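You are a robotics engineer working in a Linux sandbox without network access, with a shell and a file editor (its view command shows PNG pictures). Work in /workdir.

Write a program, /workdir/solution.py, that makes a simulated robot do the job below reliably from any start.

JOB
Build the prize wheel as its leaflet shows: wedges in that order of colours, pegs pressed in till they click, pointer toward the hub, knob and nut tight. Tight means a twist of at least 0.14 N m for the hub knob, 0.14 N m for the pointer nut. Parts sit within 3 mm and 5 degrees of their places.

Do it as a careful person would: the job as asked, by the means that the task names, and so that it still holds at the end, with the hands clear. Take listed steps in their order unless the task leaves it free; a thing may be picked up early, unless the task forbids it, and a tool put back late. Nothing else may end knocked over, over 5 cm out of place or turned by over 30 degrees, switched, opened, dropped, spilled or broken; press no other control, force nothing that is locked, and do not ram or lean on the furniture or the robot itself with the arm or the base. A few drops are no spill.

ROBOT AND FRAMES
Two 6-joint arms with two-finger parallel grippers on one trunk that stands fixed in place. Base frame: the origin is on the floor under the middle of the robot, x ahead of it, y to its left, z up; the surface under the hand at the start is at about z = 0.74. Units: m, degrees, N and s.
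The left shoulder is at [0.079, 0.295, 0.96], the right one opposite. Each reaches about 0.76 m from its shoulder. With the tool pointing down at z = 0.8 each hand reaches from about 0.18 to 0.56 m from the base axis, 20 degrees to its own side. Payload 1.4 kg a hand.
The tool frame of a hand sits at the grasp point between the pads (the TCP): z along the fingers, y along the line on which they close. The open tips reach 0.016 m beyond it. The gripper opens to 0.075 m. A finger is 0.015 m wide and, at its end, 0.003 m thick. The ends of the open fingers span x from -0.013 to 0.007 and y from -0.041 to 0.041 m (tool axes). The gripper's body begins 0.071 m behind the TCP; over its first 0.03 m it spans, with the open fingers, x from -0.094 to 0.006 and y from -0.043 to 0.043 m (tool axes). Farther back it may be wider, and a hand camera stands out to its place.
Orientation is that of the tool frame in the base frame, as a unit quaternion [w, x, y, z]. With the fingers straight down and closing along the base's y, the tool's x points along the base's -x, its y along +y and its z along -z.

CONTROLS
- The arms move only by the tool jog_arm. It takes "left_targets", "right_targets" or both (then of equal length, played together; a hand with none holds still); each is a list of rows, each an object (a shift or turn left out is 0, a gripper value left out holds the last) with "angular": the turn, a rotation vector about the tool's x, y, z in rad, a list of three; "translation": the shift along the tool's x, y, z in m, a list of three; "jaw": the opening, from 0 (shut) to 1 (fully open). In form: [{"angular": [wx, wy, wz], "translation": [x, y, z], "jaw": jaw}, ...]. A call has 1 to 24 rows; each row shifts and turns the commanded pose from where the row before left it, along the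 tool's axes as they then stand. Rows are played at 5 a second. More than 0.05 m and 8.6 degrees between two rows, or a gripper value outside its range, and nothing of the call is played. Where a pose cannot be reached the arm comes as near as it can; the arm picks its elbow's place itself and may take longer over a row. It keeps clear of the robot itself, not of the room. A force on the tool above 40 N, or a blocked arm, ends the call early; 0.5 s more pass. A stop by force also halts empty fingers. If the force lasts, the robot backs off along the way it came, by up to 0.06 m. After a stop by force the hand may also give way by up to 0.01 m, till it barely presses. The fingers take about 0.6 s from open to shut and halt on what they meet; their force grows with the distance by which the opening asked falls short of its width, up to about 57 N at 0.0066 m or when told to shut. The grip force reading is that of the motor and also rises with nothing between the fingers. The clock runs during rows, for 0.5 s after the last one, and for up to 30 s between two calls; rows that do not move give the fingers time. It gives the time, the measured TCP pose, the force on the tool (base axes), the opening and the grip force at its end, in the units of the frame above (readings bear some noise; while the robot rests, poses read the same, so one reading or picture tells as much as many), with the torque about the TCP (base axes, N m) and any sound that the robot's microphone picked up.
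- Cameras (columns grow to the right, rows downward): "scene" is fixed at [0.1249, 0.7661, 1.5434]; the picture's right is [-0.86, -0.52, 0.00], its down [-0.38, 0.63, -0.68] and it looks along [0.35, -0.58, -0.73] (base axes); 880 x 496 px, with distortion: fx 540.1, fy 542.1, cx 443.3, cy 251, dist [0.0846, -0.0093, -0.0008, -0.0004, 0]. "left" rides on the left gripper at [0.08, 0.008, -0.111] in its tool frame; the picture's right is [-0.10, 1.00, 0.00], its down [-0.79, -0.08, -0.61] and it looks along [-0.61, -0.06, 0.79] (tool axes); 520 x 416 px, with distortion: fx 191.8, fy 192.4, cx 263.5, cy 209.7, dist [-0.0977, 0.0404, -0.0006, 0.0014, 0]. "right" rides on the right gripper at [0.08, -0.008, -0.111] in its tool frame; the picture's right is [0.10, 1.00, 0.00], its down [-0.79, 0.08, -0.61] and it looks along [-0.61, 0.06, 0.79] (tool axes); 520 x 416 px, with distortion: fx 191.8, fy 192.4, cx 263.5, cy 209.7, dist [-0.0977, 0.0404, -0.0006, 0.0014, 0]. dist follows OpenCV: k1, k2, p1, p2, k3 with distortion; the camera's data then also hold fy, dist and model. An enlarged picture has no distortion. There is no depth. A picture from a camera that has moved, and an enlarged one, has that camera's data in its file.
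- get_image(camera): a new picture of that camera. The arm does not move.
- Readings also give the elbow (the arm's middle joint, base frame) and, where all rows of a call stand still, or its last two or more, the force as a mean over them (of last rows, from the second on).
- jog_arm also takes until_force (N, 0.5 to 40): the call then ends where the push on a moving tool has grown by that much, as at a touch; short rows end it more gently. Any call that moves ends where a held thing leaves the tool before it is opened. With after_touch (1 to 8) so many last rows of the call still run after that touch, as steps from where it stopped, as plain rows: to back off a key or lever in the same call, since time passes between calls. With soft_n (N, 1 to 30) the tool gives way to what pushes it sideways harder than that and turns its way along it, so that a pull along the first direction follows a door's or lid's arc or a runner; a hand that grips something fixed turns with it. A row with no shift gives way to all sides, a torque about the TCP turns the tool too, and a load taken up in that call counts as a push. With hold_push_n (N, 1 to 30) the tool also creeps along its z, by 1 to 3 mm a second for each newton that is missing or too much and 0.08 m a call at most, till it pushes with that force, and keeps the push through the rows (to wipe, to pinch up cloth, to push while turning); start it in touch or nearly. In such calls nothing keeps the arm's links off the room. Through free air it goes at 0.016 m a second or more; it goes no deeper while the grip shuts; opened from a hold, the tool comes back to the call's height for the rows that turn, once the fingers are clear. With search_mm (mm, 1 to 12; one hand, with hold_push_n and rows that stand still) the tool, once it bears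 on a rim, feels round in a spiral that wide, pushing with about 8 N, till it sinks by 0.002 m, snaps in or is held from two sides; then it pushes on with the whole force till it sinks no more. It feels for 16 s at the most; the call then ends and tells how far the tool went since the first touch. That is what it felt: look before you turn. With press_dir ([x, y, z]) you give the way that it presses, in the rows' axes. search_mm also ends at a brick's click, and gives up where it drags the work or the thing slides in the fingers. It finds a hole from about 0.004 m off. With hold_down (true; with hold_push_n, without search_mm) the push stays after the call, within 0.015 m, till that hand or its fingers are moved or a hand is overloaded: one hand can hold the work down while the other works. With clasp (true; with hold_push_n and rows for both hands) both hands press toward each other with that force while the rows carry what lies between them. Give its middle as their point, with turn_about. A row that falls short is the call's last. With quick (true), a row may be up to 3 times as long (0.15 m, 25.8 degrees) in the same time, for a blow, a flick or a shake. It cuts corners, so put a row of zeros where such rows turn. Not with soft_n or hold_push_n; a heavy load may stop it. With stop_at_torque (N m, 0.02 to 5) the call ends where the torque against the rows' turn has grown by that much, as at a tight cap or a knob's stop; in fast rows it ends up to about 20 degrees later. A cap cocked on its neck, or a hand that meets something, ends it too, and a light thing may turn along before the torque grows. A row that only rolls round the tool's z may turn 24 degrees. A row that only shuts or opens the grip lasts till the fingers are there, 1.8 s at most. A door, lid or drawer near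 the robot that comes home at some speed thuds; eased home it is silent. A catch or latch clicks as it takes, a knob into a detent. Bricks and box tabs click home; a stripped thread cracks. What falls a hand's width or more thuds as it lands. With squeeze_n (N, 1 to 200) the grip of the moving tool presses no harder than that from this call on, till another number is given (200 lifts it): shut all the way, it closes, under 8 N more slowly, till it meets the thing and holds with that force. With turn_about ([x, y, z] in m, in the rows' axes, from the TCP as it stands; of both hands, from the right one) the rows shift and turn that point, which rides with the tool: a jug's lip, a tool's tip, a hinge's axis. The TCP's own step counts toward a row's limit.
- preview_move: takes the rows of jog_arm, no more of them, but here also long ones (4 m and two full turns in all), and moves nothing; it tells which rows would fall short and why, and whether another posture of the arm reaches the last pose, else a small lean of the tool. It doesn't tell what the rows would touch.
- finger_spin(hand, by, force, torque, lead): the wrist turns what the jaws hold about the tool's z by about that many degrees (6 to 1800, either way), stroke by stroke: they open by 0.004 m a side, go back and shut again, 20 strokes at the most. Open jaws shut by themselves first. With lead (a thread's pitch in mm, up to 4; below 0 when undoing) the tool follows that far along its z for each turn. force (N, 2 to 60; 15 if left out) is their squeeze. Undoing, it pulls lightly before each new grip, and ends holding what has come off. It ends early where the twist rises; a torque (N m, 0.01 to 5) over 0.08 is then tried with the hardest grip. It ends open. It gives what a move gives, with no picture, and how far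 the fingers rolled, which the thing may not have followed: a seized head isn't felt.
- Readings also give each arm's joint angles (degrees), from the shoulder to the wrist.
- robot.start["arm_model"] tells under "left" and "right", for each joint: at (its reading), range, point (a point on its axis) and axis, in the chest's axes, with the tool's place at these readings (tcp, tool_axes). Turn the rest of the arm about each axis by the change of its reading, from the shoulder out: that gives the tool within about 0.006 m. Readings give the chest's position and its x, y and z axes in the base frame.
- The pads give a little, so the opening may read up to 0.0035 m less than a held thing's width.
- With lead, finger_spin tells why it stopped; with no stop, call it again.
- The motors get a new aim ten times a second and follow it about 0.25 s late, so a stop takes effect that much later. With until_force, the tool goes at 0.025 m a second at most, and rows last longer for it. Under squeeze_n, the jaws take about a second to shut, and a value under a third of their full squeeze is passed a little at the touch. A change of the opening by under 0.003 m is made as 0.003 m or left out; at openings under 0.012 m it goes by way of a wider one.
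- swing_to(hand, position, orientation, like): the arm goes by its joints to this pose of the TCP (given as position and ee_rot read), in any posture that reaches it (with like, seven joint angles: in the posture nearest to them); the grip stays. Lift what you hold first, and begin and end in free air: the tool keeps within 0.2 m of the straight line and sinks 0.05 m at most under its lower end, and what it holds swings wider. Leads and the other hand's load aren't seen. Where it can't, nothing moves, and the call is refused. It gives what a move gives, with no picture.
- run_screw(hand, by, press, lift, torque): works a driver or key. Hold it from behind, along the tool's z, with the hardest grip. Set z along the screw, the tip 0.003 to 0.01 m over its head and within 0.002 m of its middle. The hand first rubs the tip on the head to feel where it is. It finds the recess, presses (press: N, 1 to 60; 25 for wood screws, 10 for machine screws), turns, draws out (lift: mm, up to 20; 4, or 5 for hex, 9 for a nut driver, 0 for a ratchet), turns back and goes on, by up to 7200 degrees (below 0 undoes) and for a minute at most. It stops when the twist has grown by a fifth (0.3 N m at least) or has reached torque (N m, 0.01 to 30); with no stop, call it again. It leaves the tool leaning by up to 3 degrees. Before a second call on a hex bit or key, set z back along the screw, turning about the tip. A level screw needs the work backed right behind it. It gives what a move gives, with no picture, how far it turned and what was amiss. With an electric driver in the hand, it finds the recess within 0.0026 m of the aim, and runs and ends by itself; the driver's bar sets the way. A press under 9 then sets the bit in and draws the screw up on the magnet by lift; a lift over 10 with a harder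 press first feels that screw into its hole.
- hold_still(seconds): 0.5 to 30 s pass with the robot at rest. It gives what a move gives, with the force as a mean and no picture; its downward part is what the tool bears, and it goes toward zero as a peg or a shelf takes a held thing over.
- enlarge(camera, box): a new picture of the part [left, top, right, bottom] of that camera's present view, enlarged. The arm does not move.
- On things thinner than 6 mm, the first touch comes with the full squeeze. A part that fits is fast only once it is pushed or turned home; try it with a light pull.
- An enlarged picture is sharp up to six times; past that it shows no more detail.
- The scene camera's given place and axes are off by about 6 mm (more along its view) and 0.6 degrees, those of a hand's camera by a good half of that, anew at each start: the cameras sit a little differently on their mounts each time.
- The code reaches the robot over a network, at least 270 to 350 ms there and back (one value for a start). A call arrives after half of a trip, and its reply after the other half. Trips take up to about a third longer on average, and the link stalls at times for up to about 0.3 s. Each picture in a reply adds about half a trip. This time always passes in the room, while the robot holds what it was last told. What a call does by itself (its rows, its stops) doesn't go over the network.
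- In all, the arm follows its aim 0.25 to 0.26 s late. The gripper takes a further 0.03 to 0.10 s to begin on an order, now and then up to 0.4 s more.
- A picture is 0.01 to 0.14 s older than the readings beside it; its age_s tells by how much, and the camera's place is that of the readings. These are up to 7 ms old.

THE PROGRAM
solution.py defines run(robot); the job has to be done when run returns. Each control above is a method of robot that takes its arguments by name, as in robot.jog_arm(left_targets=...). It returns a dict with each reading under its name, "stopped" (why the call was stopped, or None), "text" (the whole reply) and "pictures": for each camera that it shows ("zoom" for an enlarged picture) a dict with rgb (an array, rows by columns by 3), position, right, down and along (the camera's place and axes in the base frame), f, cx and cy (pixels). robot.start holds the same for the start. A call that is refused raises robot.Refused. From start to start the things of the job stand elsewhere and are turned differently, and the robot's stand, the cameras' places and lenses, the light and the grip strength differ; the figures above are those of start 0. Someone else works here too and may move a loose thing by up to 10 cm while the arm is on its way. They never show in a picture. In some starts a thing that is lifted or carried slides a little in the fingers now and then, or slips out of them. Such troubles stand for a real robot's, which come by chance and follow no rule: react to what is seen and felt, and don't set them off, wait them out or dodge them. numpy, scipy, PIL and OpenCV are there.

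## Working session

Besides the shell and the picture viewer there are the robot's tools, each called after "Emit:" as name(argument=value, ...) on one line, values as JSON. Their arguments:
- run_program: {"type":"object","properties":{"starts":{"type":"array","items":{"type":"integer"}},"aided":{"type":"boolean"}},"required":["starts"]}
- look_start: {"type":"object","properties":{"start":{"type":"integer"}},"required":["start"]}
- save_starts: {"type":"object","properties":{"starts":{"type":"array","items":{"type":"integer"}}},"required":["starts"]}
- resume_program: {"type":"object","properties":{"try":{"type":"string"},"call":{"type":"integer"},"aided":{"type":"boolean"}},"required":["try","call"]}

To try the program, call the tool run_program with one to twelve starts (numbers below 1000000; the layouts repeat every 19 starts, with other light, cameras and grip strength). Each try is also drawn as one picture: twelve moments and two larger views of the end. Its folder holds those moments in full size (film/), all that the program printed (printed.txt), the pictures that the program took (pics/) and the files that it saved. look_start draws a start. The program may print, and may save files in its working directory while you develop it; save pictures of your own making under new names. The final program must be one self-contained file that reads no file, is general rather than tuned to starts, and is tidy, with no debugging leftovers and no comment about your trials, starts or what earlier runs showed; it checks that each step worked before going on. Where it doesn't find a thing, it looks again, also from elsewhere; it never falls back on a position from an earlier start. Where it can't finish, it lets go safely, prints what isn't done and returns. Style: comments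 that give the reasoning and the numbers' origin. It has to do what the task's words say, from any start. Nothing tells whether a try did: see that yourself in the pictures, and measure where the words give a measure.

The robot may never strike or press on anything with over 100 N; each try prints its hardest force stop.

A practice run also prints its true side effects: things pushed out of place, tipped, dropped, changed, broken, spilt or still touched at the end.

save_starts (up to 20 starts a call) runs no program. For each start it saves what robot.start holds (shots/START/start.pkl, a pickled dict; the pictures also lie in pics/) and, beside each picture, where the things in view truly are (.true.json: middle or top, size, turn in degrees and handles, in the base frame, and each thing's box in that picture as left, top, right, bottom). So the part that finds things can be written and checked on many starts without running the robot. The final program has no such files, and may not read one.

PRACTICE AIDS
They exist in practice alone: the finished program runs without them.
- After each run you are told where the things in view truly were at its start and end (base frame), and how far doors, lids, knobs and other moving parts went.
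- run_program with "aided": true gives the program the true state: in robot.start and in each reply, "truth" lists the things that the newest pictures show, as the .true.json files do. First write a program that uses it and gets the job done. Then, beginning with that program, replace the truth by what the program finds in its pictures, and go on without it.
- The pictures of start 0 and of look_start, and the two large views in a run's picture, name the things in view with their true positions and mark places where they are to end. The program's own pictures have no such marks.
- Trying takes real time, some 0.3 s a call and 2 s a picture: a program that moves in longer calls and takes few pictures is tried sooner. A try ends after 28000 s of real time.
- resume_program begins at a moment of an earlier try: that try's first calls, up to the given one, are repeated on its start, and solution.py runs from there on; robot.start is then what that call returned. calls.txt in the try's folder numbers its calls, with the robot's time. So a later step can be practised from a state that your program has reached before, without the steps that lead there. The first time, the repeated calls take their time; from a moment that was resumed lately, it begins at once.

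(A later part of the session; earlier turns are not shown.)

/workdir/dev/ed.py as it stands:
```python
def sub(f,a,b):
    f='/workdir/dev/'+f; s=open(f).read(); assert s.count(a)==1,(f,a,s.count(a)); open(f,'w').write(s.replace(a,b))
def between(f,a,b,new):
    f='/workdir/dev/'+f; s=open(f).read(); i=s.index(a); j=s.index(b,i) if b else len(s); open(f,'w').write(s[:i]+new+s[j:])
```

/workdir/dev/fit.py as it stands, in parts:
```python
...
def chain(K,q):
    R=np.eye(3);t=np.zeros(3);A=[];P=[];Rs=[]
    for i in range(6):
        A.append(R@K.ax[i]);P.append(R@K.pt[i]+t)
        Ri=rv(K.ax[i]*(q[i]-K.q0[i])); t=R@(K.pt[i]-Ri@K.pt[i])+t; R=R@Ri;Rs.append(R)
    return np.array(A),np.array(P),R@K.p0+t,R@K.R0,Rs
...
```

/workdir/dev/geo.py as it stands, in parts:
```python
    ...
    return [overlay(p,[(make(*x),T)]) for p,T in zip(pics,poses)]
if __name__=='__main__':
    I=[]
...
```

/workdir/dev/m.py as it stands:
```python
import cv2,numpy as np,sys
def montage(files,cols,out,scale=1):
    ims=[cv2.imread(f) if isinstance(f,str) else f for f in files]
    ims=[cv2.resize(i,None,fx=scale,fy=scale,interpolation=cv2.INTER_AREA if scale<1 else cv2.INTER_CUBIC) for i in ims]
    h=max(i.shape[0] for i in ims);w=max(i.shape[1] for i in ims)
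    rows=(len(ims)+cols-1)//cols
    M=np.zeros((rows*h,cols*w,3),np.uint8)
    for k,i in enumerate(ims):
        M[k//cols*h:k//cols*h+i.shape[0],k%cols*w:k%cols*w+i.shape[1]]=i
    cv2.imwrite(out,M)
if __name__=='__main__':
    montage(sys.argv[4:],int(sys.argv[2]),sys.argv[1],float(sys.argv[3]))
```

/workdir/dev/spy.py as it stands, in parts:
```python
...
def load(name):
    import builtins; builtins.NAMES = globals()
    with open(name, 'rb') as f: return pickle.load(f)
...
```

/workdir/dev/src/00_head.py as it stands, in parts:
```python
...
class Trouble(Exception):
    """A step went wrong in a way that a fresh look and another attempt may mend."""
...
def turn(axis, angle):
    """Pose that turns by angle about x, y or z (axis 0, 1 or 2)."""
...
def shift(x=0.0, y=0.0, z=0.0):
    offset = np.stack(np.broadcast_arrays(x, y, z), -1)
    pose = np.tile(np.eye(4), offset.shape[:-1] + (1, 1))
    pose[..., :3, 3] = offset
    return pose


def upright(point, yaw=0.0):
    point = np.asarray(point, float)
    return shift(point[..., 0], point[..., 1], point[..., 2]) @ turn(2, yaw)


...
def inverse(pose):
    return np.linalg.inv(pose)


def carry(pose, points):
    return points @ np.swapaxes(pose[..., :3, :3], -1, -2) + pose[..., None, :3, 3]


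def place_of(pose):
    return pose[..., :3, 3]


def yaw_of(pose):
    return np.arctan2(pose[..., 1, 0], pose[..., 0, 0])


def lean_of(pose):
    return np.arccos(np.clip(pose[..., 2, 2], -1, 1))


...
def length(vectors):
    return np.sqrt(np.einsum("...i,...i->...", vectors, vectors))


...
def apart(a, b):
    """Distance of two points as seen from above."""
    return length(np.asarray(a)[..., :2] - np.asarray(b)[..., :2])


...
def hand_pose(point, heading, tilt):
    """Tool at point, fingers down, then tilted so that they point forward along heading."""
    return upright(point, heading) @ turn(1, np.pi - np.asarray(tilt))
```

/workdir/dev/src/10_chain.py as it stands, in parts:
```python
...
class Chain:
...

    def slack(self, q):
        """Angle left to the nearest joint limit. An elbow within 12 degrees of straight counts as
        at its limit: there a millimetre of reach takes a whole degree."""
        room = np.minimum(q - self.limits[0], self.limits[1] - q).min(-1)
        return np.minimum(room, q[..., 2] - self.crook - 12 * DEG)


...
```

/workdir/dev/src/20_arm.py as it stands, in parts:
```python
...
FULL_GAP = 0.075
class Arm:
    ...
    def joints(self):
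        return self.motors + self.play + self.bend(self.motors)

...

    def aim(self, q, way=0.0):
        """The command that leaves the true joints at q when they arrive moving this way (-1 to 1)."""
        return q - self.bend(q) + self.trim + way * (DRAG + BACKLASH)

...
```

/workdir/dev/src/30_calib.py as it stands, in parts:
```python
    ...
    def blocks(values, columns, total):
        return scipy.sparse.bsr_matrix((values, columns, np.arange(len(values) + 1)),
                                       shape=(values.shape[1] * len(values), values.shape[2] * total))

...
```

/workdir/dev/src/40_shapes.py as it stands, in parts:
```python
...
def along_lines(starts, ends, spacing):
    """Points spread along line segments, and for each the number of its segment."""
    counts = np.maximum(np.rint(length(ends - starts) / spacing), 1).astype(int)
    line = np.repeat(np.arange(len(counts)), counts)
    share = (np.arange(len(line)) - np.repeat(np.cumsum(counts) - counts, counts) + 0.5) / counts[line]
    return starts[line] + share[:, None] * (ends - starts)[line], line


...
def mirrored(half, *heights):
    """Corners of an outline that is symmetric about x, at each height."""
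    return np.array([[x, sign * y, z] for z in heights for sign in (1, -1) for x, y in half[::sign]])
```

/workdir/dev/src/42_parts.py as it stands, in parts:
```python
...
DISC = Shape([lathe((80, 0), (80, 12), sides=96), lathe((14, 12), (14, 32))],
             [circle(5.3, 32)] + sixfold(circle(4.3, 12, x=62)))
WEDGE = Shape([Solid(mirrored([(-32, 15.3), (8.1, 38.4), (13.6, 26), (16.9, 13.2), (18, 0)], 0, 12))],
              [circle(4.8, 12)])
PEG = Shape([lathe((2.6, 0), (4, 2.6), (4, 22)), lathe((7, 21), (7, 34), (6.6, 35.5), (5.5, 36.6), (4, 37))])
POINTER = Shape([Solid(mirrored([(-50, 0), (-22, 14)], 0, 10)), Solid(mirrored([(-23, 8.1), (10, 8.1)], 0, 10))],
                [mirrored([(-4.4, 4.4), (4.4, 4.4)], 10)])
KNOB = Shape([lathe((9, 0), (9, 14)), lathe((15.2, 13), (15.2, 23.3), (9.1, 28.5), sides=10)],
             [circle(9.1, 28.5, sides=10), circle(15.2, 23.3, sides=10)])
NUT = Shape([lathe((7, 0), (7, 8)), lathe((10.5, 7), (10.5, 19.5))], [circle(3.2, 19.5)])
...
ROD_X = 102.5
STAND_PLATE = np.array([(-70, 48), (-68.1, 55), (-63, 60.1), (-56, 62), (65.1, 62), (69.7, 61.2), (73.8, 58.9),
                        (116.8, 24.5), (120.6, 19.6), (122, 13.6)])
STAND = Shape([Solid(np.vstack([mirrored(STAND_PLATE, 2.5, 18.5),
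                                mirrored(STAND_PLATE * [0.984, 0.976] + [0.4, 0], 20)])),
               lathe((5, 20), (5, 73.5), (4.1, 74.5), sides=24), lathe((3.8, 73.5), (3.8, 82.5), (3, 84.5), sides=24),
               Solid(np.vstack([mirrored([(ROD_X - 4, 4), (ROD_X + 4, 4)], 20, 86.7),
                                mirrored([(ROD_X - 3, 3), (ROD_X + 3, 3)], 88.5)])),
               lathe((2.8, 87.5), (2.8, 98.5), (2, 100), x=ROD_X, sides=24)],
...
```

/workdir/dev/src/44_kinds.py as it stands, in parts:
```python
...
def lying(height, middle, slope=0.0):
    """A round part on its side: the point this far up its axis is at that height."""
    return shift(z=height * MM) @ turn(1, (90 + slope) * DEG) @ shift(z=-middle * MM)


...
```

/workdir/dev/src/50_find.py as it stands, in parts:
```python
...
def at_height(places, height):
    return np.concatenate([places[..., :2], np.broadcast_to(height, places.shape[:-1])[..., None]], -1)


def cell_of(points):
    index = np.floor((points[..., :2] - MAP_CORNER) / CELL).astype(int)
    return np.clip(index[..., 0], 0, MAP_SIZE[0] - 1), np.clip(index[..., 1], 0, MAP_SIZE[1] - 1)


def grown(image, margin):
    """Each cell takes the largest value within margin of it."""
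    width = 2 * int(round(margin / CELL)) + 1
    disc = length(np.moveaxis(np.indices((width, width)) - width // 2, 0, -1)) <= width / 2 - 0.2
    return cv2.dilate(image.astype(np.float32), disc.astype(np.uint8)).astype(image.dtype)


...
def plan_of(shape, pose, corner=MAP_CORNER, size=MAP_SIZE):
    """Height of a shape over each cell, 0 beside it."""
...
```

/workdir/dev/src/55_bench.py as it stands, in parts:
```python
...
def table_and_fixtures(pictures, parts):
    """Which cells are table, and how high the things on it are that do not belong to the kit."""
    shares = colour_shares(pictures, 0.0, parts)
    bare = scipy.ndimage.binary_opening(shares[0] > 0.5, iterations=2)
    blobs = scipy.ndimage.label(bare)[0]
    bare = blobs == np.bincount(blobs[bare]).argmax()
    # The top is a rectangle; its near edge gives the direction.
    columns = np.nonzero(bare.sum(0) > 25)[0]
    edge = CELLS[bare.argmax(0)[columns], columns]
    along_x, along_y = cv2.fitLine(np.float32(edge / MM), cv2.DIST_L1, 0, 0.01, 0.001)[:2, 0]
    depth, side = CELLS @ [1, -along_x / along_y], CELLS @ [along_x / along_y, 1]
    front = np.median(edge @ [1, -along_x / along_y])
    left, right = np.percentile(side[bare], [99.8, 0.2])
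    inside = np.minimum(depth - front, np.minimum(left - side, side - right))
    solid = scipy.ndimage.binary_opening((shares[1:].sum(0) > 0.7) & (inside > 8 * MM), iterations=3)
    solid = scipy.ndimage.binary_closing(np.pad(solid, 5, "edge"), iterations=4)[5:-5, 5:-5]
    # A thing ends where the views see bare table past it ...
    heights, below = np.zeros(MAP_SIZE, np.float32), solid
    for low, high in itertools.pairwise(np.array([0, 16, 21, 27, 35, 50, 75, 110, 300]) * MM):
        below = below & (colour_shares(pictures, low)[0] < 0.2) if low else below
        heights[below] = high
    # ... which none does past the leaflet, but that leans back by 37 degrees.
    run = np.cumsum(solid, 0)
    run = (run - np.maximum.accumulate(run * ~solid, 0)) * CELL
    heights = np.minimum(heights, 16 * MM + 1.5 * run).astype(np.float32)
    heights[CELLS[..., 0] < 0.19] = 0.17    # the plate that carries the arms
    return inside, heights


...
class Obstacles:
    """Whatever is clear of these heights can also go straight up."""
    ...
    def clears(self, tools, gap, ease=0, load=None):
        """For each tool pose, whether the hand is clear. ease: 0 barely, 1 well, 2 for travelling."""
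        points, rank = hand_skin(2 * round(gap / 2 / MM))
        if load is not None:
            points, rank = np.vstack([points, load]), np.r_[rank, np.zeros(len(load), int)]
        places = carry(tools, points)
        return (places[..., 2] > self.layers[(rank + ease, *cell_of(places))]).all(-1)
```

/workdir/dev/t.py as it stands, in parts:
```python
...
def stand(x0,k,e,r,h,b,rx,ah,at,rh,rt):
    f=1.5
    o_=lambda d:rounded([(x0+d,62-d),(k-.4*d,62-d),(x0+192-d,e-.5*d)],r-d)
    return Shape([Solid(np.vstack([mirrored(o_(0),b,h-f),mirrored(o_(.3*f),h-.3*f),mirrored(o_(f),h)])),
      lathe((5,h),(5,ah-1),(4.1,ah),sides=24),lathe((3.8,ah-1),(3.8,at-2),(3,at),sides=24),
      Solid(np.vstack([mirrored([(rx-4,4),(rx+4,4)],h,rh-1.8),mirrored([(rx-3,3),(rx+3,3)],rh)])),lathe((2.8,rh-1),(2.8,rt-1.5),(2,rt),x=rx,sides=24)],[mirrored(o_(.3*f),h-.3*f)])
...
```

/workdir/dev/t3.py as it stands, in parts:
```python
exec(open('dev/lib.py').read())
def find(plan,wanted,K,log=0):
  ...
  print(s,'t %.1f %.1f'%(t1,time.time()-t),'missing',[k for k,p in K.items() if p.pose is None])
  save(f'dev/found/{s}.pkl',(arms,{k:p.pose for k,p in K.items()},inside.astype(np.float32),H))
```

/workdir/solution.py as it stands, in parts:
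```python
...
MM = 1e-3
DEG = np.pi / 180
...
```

View /workdir/dev/a.png

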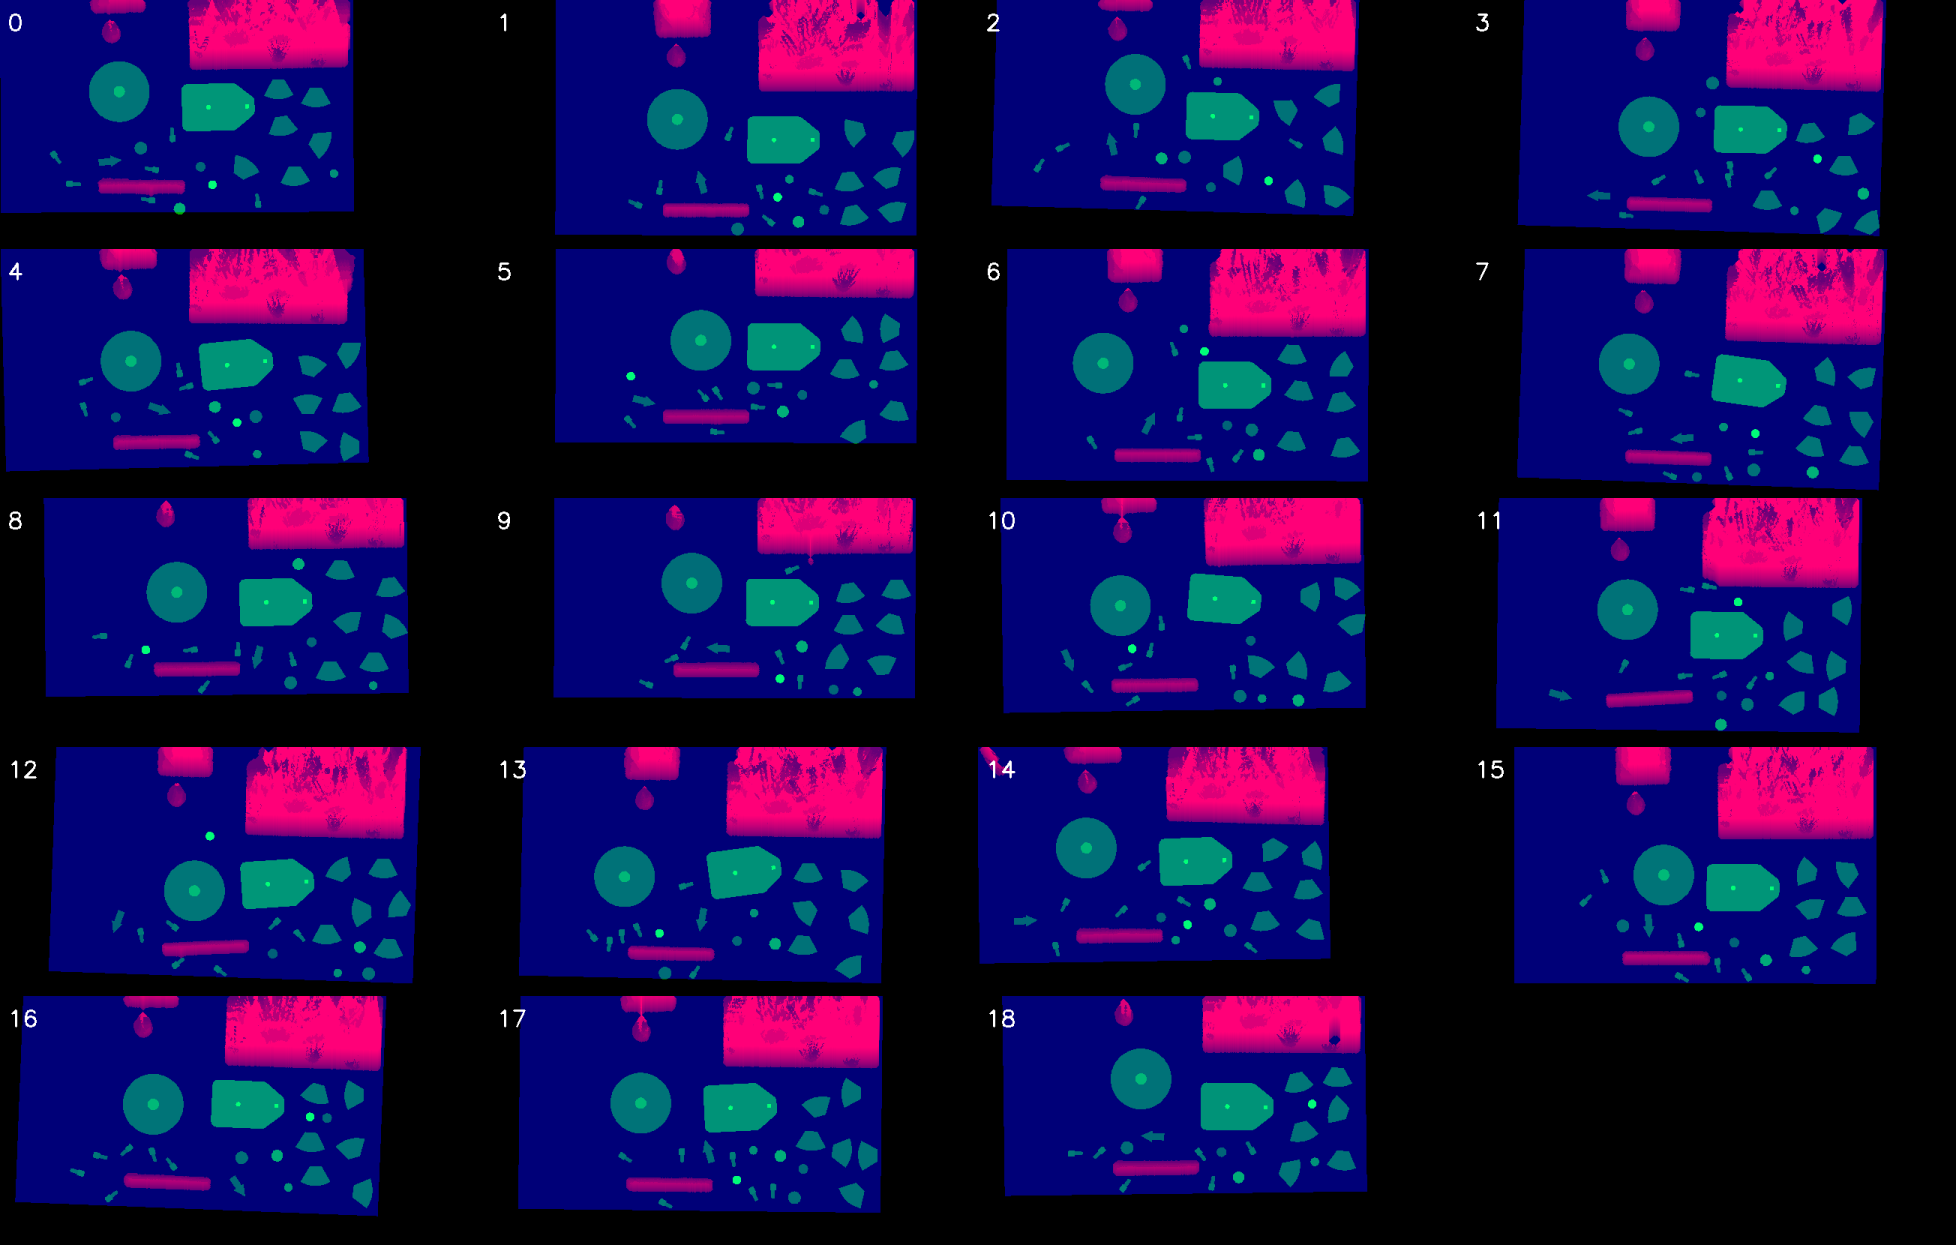

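```bash
cd /workdir && python3 - <<'E'
exec(open('/workdir/dev/ed.py').read())
sub('src/55_bench.py',"[0] < 0.2) if low else below","[0] < 0.4) if low else below")
sub('src/55_bench.py',"    heights = np.minimum(heights, 16","    heights = np.minimum(scipy.ndimage.grey_closing(heights, 21) * solid, 16")
sub('src/55_bench.py',"(CELLS[..., 0] < 0.19)" if 0 else "16 * MM + 1.5 * run).astype(np.float32)","16 * MM + 1.5 * run).astype(np.float32)")
sub('src/20_arm.py','''    def aim(self''','''    def slack(self, q):
        return np.minimum(self.chain.slack(q), self.chain.slack(q - self.flaws[:6]))

    def aim(self''')
E
cat > dev/src/60_plan.py <<'E'
# ---------------------------------------------------------------------------------------------
# Choosing the arm, the grip and, where one grip will not do, a spot to put the part down between
# ---------------------------------------------------------------------------------------------

Leg = collections.namedtuple("Leg", "cost arm grip goal final")
OPENINGS = np.array([9, 4]) * MM     # room beside each finger: as liked, and the least
REGRIP_COST = 2.5                    # in the units of strain()


def opened(width, room):
    return np.minimum(width + 2 * room, FULL_GAP)


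def strain(arm, tools, rise=0.03):
    """How awkward it is to bring the tool down to each pose from this high; inf if impossible."""
    q = arm.chain.joints(tools)
    slack = np.minimum(arm.slack(q), arm.slack(arm.chain.joints(shift(z=rise) @ tools)) + 2 * DEG)
    tilt = np.pi - lean_of(tools)
    cost = (0.4 * (tilt / (30 * DEG)) ** 2 + 3 * np.maximum(1 - slack / (16 * DEG), 0) ** 2
            + 0.15 * q[..., 5] ** 2 + 0.3 * q[..., 4] ** 2)
    return np.where(slack > 3 * DEG, cost, np.inf)


def crowding(obstacles, tools, widths, wanted):
    """What the neighbours add to the cost of the wanted tool poses, with the fingers opened."""
    cost, widths = np.full(wanted.shape, np.inf), np.broadcast_to(widths, wanted.shape)
    for width in np.unique(widths[wanted]):
        these = wanted & (widths == width)
        _, first, back = np.unique(tools[these].round(4) + 0.0, axis=0, return_index=True, return_inverse=True)
        poses, extra = tools[these][first], np.full(len(first), np.inf)
        for price, room, ease in ((0, OPENINGS[0], 1), (0.7, OPENINGS[1], 1), (2, OPENINGS[1], 0)):
            left = np.nonzero(np.isinf(extra))[0]
            for batch in np.array_split(left, len(left) // 200 + 1):
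                extra[batch[obstacles.clears(poses[batch], opened(width, room), ease)]] = price
        cost[these] = extra[back]
    return cost


def grip_costs(arms, obstacles, rest, poses, rise=0.03):
    """By arm, pose of the part and grip. Without obstacles, only the reach counts."""
    tools = poses[:, None] @ rest.grips
    cost = np.array([strain(arm, tools, rise) for arm in arms])
    if obstacles is not None:
        cost += crowding(obstacles, tools, rest.widths, np.isfinite(cost).any(0))
    return cost


def free_spots(arms, room, part):
    """Poses on the table where the part could wait, with their costs. room: map of the free radius."""
    lie = inverse(part.footing) @ part.pose
    spare = (room - length(carry(lie, part.shape.corners)[:, :2]).max())[::8, ::8]
    places = CELLS[::8, ::8][spare > 10 * MM]
    cost = 2 * np.maximum(1 - spare[spare > 10 * MM] / 0.05, 0) ** 2 + 1.5 * apart(places, place_of(part.pose))
    # Half of the spots are for the left hand's reach, half for the right's, some for both.
    far = np.array([np.maximum(apart(places, arm.chain.base) - 0.45, 0) for arm in arms])
    keep = np.unique([np.argsort(cost + 12 * f)[:24:2] for f in (far[0], far[1], far.max(0), far.min(0))])
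    yaws = np.arange(0, 360, 20) * DEG if part.period or not part.rest.upright else np.zeros(1)
    poses = upright(at_height(places[keep], 0.0)[:, None], yaws) @ lie
    return poses.reshape(-1, 4, 4), np.repeat(cost[keep], len(yaws))


def first_leg(arms, obstacles, room, part, finish, goals, direct=True):
    """The first move of the cheapest way to one of the goals; finish holds their grip_costs."""
    rest, pose = part.rest, part.pose
    start = grip_costs(arms, obstacles, rest, pose[None])
    total = start + finish if direct else np.full(finish.shape, np.inf)
    side, goal, grip = np.unravel_index(total.argmin(), total.shape)
    best = Leg(total.min(), arms[side], grip, goals[goal], True)
    finish = finish.min(1, keepdims=True)
    if best.cost <= start.min() + finish.min() + REGRIP_COST:
        return best
    spots, prices = free_spots(arms, room, part)
    between = grip_costs(arms, None, rest, spots)
    bounds = (start + between).min((0, 2)) + (between + finish).min((0, 2)) + prices + REGRIP_COST
    for k in np.argsort(bounds)[:150]:
        if bounds[k] >= best.cost - 0.1:
            break
        costs = grip_costs(arms, obstacles, rest, spots[k][None])
        cost = (start + costs).min() + (costs + finish).min() + prices[k] + REGRIP_COST
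        if cost < best.cost:
            side, _, grip = np.unravel_index((start + costs).argmin(), start.shape)
            best = Leg(cost, arms[side], grip, spots[k], False)
    return best
E
cat > dev/src/62_model.py <<'E'
# ---------------------------------------------------------------------------------------------
# The state of the work
# ---------------------------------------------------------------------------------------------

HOLE_RADIUS = 62 * MM
SPINS = turn(2, np.arange(0, 360, 15) * DEG)
# Where each part sits on the stand, and how far above that it slips onto its shaft or into its hole.
SEATS = {"bearing": (0, 20, 64.5), "disc": (0, 32, 52.5), "collar": (0, 64, 20.5), "knob": (0, 74, 10.5),
         "post": (ROD_X, 20, 80), "pointer": (ROD_X, 80, 20), "nut": (ROD_X, 90, 10)}
WEDGE_SEAT, WEDGE_ENTRY, PEG_SEAT, PEG_ENTRY = 12 * MM, 6 * MM, 3 * MM, 21 * MM    # over the disc's underside


class Bench:
    """Where everything is believed to be."""

    def __init__(self, arms):
        self.arms, self.parts = arms, kit()
        self.stand, self.disc = self.parts["stand"], self.parts["disc"]
        self.inside = self.fixtures = None
        self.reserved = np.zeros(MAP_SIZE, bool)    # kept free for the stand

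    def placed(self, but=()):
        return [part for part in self.parts.values() if part.pose is not None and part not in but]

    def obstacles(self, but=()):
        return Obstacles(self.fixtures, self.placed(but))

    def room(self, obstacles):
        """For each cell, how far it is to the next thing or to the table's edge."""
        free = scipy.ndimage.distance_transform_edt((obstacles.heights == 0) & ~self.reserved) * CELL
        return np.minimum(free, self.inside - 10 * MM)

    def wheel(self):
        return [part for part in self.placed() if part.fitted and part.shape in (DISC, WEDGE, PEG)]

    def assembly(self):
        return [self.stand] + [part for part in self.placed([self.stand]) if part.fitted]

    def move_together(self, parts, pose):
        """Puts the first of these parts at pose, and the others with it."""
        change = pose @ inverse(parts[0].pose)
        for part in parts:
            part.pose = change @ part.pose

    def seats(self, part):
        """The poses in which the part is where it belongs, and its way down to them."""
        if part.shape is WEDGE:
            first = next((other for other in self.wheel() if other.shape is WEDGE), None)
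            if first is None:
                return self.free_holes(WEDGE) @ shift(z=WEDGE_SEAT), WEDGE_ENTRY
            onward = WEDGE_COLOURS.index(part.colour) - WEDGE_COLOURS.index(first.colour)
            slot = np.rint(yaw_of(inverse(self.disc.pose) @ first.pose) / (60 * DEG)) + onward
            return (self.disc.pose @ turn(2, slot * 60 * DEG) @ shift(HOLE_RADIUS, 0, WEDGE_SEAT))[None], WEDGE_ENTRY
        if part.shape is PEG:
            return (self.free_holes(PEG)[:, None] @ shift(z=PEG_SEAT) @ SPINS).reshape(-1, 4, 4), PEG_ENTRY
        x, z, entry = np.array(SEATS[part.name]) * MM
        # The pointer's tip is on its -x, where the hub is; the disc may have any turn.
        return self.stand.pose @ shift(x, 0, z) @ (SPINS[:1] if part.shape is POINTER else SPINS), entry

    def free_holes(self, shape):
        holes = self.disc.pose @ turn(2, np.arange(6) * 60 * DEG) @ shift(HOLE_RADIUS)
        filled = [place_of(part.pose) for part in self.wheel() if part.shape is shape]
        return np.array([hole for hole in holes if all(apart(place_of(hole), f) > 0.02 for f in filled)])

    def plan(self, part):
        """The next move that brings the part nearer to its seat."""
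        obstacles, (goals, entry) = self.obstacles([part]), self.seats(part)
        # Fingers let go of a peg or a screwed part before it is home.
        lift = {PEG: 9 * MM, KNOB: 8 * MM, NUT: 8 * MM}.get(part.shape, 0.0)
        finish = grip_costs(self.arms, obstacles, part.rest, shift(z=lift) @ goals, entry - lift + 0.02)
        return first_leg(self.arms, obstacles, self.room(obstacles), part, finish, goals)

    def choose_site(self):
        """A pose for the stand where knob and nut can be turned from straight above, the table it
        needs on the way and there, and the parts that lie on that."""
        home, loose = self.stand.pose, self.placed([self.stand])
        edge = carry(home, along_lines(*np.array([mirrored(STAND_PLATE, 0), np.roll(mirrored(STAND_PLATE, 0), 1, 0)]) * MM,
                                       4 * MM)[0])
        moves = at_height(np.mgrid[-0.24:0.01:0.01, -0.12:0.125:0.01].reshape(2, -1).T, 0.0)
        sites = upright(moves) @ home
        cost = np.zeros(len(sites))
        for x, z in ((0, 0.115), (ROD_X * MM, 0.12)):
            tops = place_of(sites @ shift(x, 0, z))
            cost += np.min([strain(arm, hand_pose(tops, np.arctan2(*(tops - arm.chain.base).T[1::-1]), 0.0), 0.01)
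                            for arm in self.arms], axis=0)
        cost += 8 * np.maximum(np.max([apart(place_of(sites), arm.chain.base) for arm in self.arms], 0) - 0.5, 0)
        swept = edge + moves[:, None, None] * np.linspace(0, 1, 25)[:, None, None]
        cost[(grown(self.fixtures, 6 * MM)[cell_of(swept[:, 2:])] > 0).any((1, 2))] = np.inf
        cost[self.inside[cell_of(swept[:, -1])].min(1) < 6 * MM] = np.inf
        in_way = []
        for part in loose:
            away = scipy.ndimage.distance_transform_edt(plan_of(part.shape, part.pose) == 0) * CELL
            near = away[cell_of(swept)].min(2)
            in_way.append((near[:, 2:].min(1) < 7 * MM) | (near[:, -1] < 14 * MM)
                          | (away[cell_of(place_of(sites))] < 0.09))
            cost += in_way[-1] * (0.3 + 5 * part.shape.size)
        k = cost.argmin()
        if np.isinf(cost[k]):
            raise Trouble("there is no place for the stand within reach")
        needed = np.any([plan_of(STAND, upright(moves[k] * share) @ home) > 0 for share in np.linspace(0, 1, 9)], 0)
        needed = grown(needed | (apart(CELLS, place_of(sites[k])) < 0.08), 10 * MM)
        return sites[k], needed, [part for part, blocks in zip(loose, in_way) if blocks[k]]

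    def plan_aside(self, part, site):
        """A move that gets the part out of the stand's way, to where it is handy later."""
        obstacles = self.obstacles([part])
        # What matters of its seat is about where it is and which way up.
        goals = site @ shift(ROD_X * MM * (part.name in ("post", "pointer", "nut")), 0, 0.06) @ SPINS
        goals = goals[:1] if part.shape is POINTER else goals
        finish = grip_costs(self.arms, None, part.rest, goals)
        return first_leg(self.arms, obstacles, self.room(obstacles), part, finish, goals, direct=False)
E
cat > dev/dry.py <<'E'
exec(open('dev/lib.py').read())
def bench_of(s):
    arms,poses,inside,H=load(f'dev/found/{s}.pkl');B=Bench(arms);B.inside,B.fixtures=inside,H
    for k in poses: B.parts[k].pose=poses[k]
    if s==9: B.parts['bearing'].pose=upright([.73,-.157,0]);B.fixtures[(apart(CELLS,[.73,-.157])<.024)]=0
    if s==11: B.parts['peg 6'].pose=upright([.37,.122,.015],-78*DEG)@lying(7,18.5)
    return B
def show(part,leg):
    if np.isinf(leg.cost): return part.name+':FAIL'
    T=part.pose@part.rest.grips[leg.grip];return '%s%s%.0f%s(%.1f)'%(part.name.replace(' wedge','').replace('peg ','p'),leg.arm.side[0].upper(),(np.pi-lean_of(T))/DEG,'' if leg.final else '>',leg.cost)
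if __name__=='__main__':
  I=[]
  for s in map(int,sys.argv[1:]):
    B=bench_of(s);t=time.time();out=[];n=0
    site,B.reserved,way=B.choose_site()
    while way:
        legs=[B.plan_aside(p,site) for p in way[:]];k=np.argmin([l.cost for l in legs]);p=way.pop(k);out.append(show(p,legs[k]));p.pose=legs[k].goal;n+=1
    c=grip_costs(B.arms,B.obstacles([B.stand]),B.stand.rest,np.array([B.stand.pose,site])).sum(1).min()
    B.stand.pose=site;B.reserved[:]=0;out.append('| stand %s (%.1f)'%(place_of(site)[:2].round(2),c))
    O=B.obstacles();I.append((np.dstack([np.sqrt(O.heights/.06).clip(0,1)*255]*2+[(B.inside>0)*120]).astype(np.uint8)[::-1,::-1])[50:-20].copy());cv2.putText(I[-1],str(s),(10,40),0,1,(255,255,255),2)
    groups=[['bearing'],['disc'],[c+' wedge' for c in WEDGE_COLOURS],[f'peg {k+1}' for k in range(6)],['collar'],['knob'],['post'],['pointer'],['nut']]
    for g in groups:
        g=[B.parts[k] for k in g]
        while g:
            legs=[B.plan(p) for p in g];k=np.argmin([l.cost for l in legs]);p=g[k];l=legs[k];out.append(show(p,l));n+=1
            if np.isinf(l.cost) or n>70: g.pop(k);p.pose=l.goal;p.fitted=True;continue
            p.pose=l.goal
            if l.final: p.fitted=True;g.pop(k)
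    print(s,'n',n,'t %.0f'%(time.time()-t),' '.join(out))
  pickle.dump(I,open('dev/dry%s.pkl'%sys.argv[1],'wb'))
E
(timeout 570 python3 -u dev/dry.py 0 1 2 3 > dev/o1 2>&1 & timeout 570 python3 -u dev/dry.py 9 5 8 14 >dev/o2 2>&1; wait; cat dev/o1 dev/o2)
```

```text
0 n 30 t 16 collarL8>(3.1) postL8>(3.3) blueL0>(3.7) p1L0>(6.1) | stand [0.41 0.13] (0.9) bearingL0(0.0) discL37(1.3) blueL0(0.1) yellowL42(2.4) orangeR0>(4.1) orangeR24(1.2) purpleR24>(4.4) purpleL24(1.3) greenR31>(6.6) greenL31(1.7) red wedge:FAIL p3L20(2.6) p1R0>(5.7) p1L28(2.7) p2L0>(6.5) p2L20(3.0) p6L8>(7.4) p6L28(2.5) p4L0>(7.0) p4L28(3.1) peg 5:FAIL collarL8(0.1) knobL0(0.6) postL8(0.1) pointerL0(0.4) nutR8(0.1)
1 n 24 t 7 nutR8>(3.0) postL8>(3.1) p6L0>(5.5) p1R10>(6.6) | stand [ 0.42 -0.07] (0.2) bearingR0(2.0) discL16(0.2) blueR8(0.1) greenR16(0.6) orangeR0(1.0) redR16(1.5) yellowR1(1.9) purpleR8(2.6) p6L28(2.2) p1R28(2.5) p3L42(4.4) p2L0>(5.2) p2L28(2.3) p4L42(5.7) peg 5:FAIL collarR0(0.2) knobL16(0.5) postR16(0.2) pointerR24(0.9) nutR0(0.0)
2 n 29 t 13 postR0>(3.1) purpleL0>(3.5) orangeL16>(4.0) | stand [ 0.41 -0.04] (0.9) bearingL8(0.1) discL37(1.2) yellowR8(0.1) purpleL8(0.2) blueR0(1.1) orangeL16>(4.3) orangeL0(1.0) greenR31>(4.8) greenR16(1.0) redR24>(5.1) redR0(1.1) p4L42(2.6) p2L28(2.4) p1R0>(5.3) p1R28(2.4) p5L8>(7.4) p5L28(2.3) p3L24>(10.1) p3L28(2.4) peg 6:FAIL collarR0(0.4) knobL16(0.2) postR0(0.0) pointerL0>(4.4) pointerL31(1.4) nut:FAIL
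3 n 25 t 7 purpleL8>(3.5) p3R8>(5.5) p5L31>(6.6) p6L42>(7.6) | stand [ 0.41 -0.06] (0.5) bearing:FAIL discL16(0.2) yellowR0(0.3) purpleL8(0.3) orangeR16(0.8) blueR8(1.4) redR0(1.8) greenR0(3.0) p5L28(2.2) p6L28(2.3) p1L28(4.3) p4L37(4.7) p3R8>(5.4) p3R28(2.6) p2L0>(5.5) p2L28(2.5) collarL31(0.9) knobR0(0.0) postR0(0.0) pointerL31(4.5) nutR20(1.0)
9 n 29 t 7 postR0>(3.4) knobR8>(3.6) p6R0>(6.4) p3L20>(7.0) orangeR42>(9.5) | stand [ 0.47 -0.11] (1.2) bearing:FAIL discL37(1.2) blueR16(0.3) yellowR1(1.4) purpleR16(1.5) redR31>(5.4) redR8(1.3) orangeR42>(5.9) orangeR16(1.4) greenR37>(7.7) greenR42(3.6) p6R28(2.2) p3L28(2.4) p2L28(2.5) p1L0>(5.4) p1L28(2.4) peg 4:FAIL peg 5:FAIL collarR31(0.9) knobR8(0.1) postR8(0.1) pointerL24>(6.5) pointerR31(2.8) nutR0(0.0)
5 n 30 t 9 collarR8>(2.9) knobR1>(3.9) bearingL24>(5.9) p4R20>(8.4) p3R37>(12.0) | stand [ 0.46 -0.1 ] (1.6) bearingL24(0.8) discL37(1.2) purpleR16(0.3) yellowR16(0.4) orangeR24(0.9) greenR37(2.0) redR37(2.3) blueR24>(4.7) blueR8(1.0) p4R28(2.4) p3L20(2.8) p1L20(4.7) p5L0>(5.7) p5L28(2.3) p6L8>(7.7) p6L28(2.4) p2L10>(8.2) p2L28(2.6) collarR8(0.1) knobR8(0.1) postL24>(4.1) postR24(0.5) pointerL24>(7.1) pointerR37(1.7) nutR8(0.1)
8 n 30 t 10 collarR8>(3.3) bearingL16>(3.8) orangeL37>(5.6) p1R0>(6.8) pointer:FAIL | stand [ 0.46 -0.11] (1.6) bearingL31(0.9) discL31(0.9) blueR8(0.1) purpleR16(1.3) orangeL16>(5.0) orangeL31(1.9) greenR37>(5.7) greenR24(1.3) red wedge:FAIL yellow wedge:FAIL p1R28(2.4) p3L42(2.7) p4L0>(5.5) p4L28(2.5) p5L0>(5.6) p5L28(2.3) p6L8>(8.0) p6L28(2.8) peg 2:FAIL collarR0(0.0) knob:FAIL postL0>(3.5) postR8(0.2) pointerR0(0.5) nutR0(0.0)
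14 n 31 t 16 collarL0>(2.8) postL1>(3.0) nutL0>(3.1) knobL8>(3.5) bearingR8>(3.7) p6L0>(6.3) | stand [0.41 0.13] (0.5) bearingL0(0.3) discL31(0.9) orangeR16(0.2) blueR24(1.6) greenR37(2.2) yellowR0>(3.9) yellowL16(0.9) purpleL42(4.3) redR37>(5.9) redL0(1.4) p6L28(2.3) p3L20(4.7) p2L0>(5.5) p2L28(2.5) p5L0>(6.7) p5L28(2.9) p4L16>(8.2) p4R28(2.7) p1L24>(8.6) p1R28(2.8) collarL0(0.0) knobL8(0.1) postL8(0.1) pointerL0(0.2) nutL8(0.1)
```

```bash
cd /workdir; wc -l dev/src/*.py dev/*.py
```

```text
   113 dev/src/00_head.py
    94 dev/src/10_chain.py
   188 dev/src/20_arm.py
   108 dev/src/30_calib.py
    94 dev/src/40_shapes.py
    55 dev/src/42_parts.py
    71 dev/src/44_kinds.py
   115 dev/src/45_fit.py
   217 dev/src/50_find.py
    71 dev/src/55_bench.py
    83 dev/src/60_plan.py
   111 dev/src/62_model.py
    58 dev/ba.py
     4 dev/build.py
    30 dev/dry.py
     4 dev/ed.py
    45 dev/fit.py
    38 dev/geo.py
    62 dev/kin0.py
    15 dev/lay.py
    57 dev/lib.py
    12 dev/m.py
    14 dev/plot.py
    17 dev/reach.py
    46 dev/sfm.py
    32 dev/spy.py
    21 dev/t.py
    22 dev/t2.py
    21 dev/t3.py
     9 dev/t4.py
    21 dev/x1.py
    48 dev/x2.py
  1896 total
```

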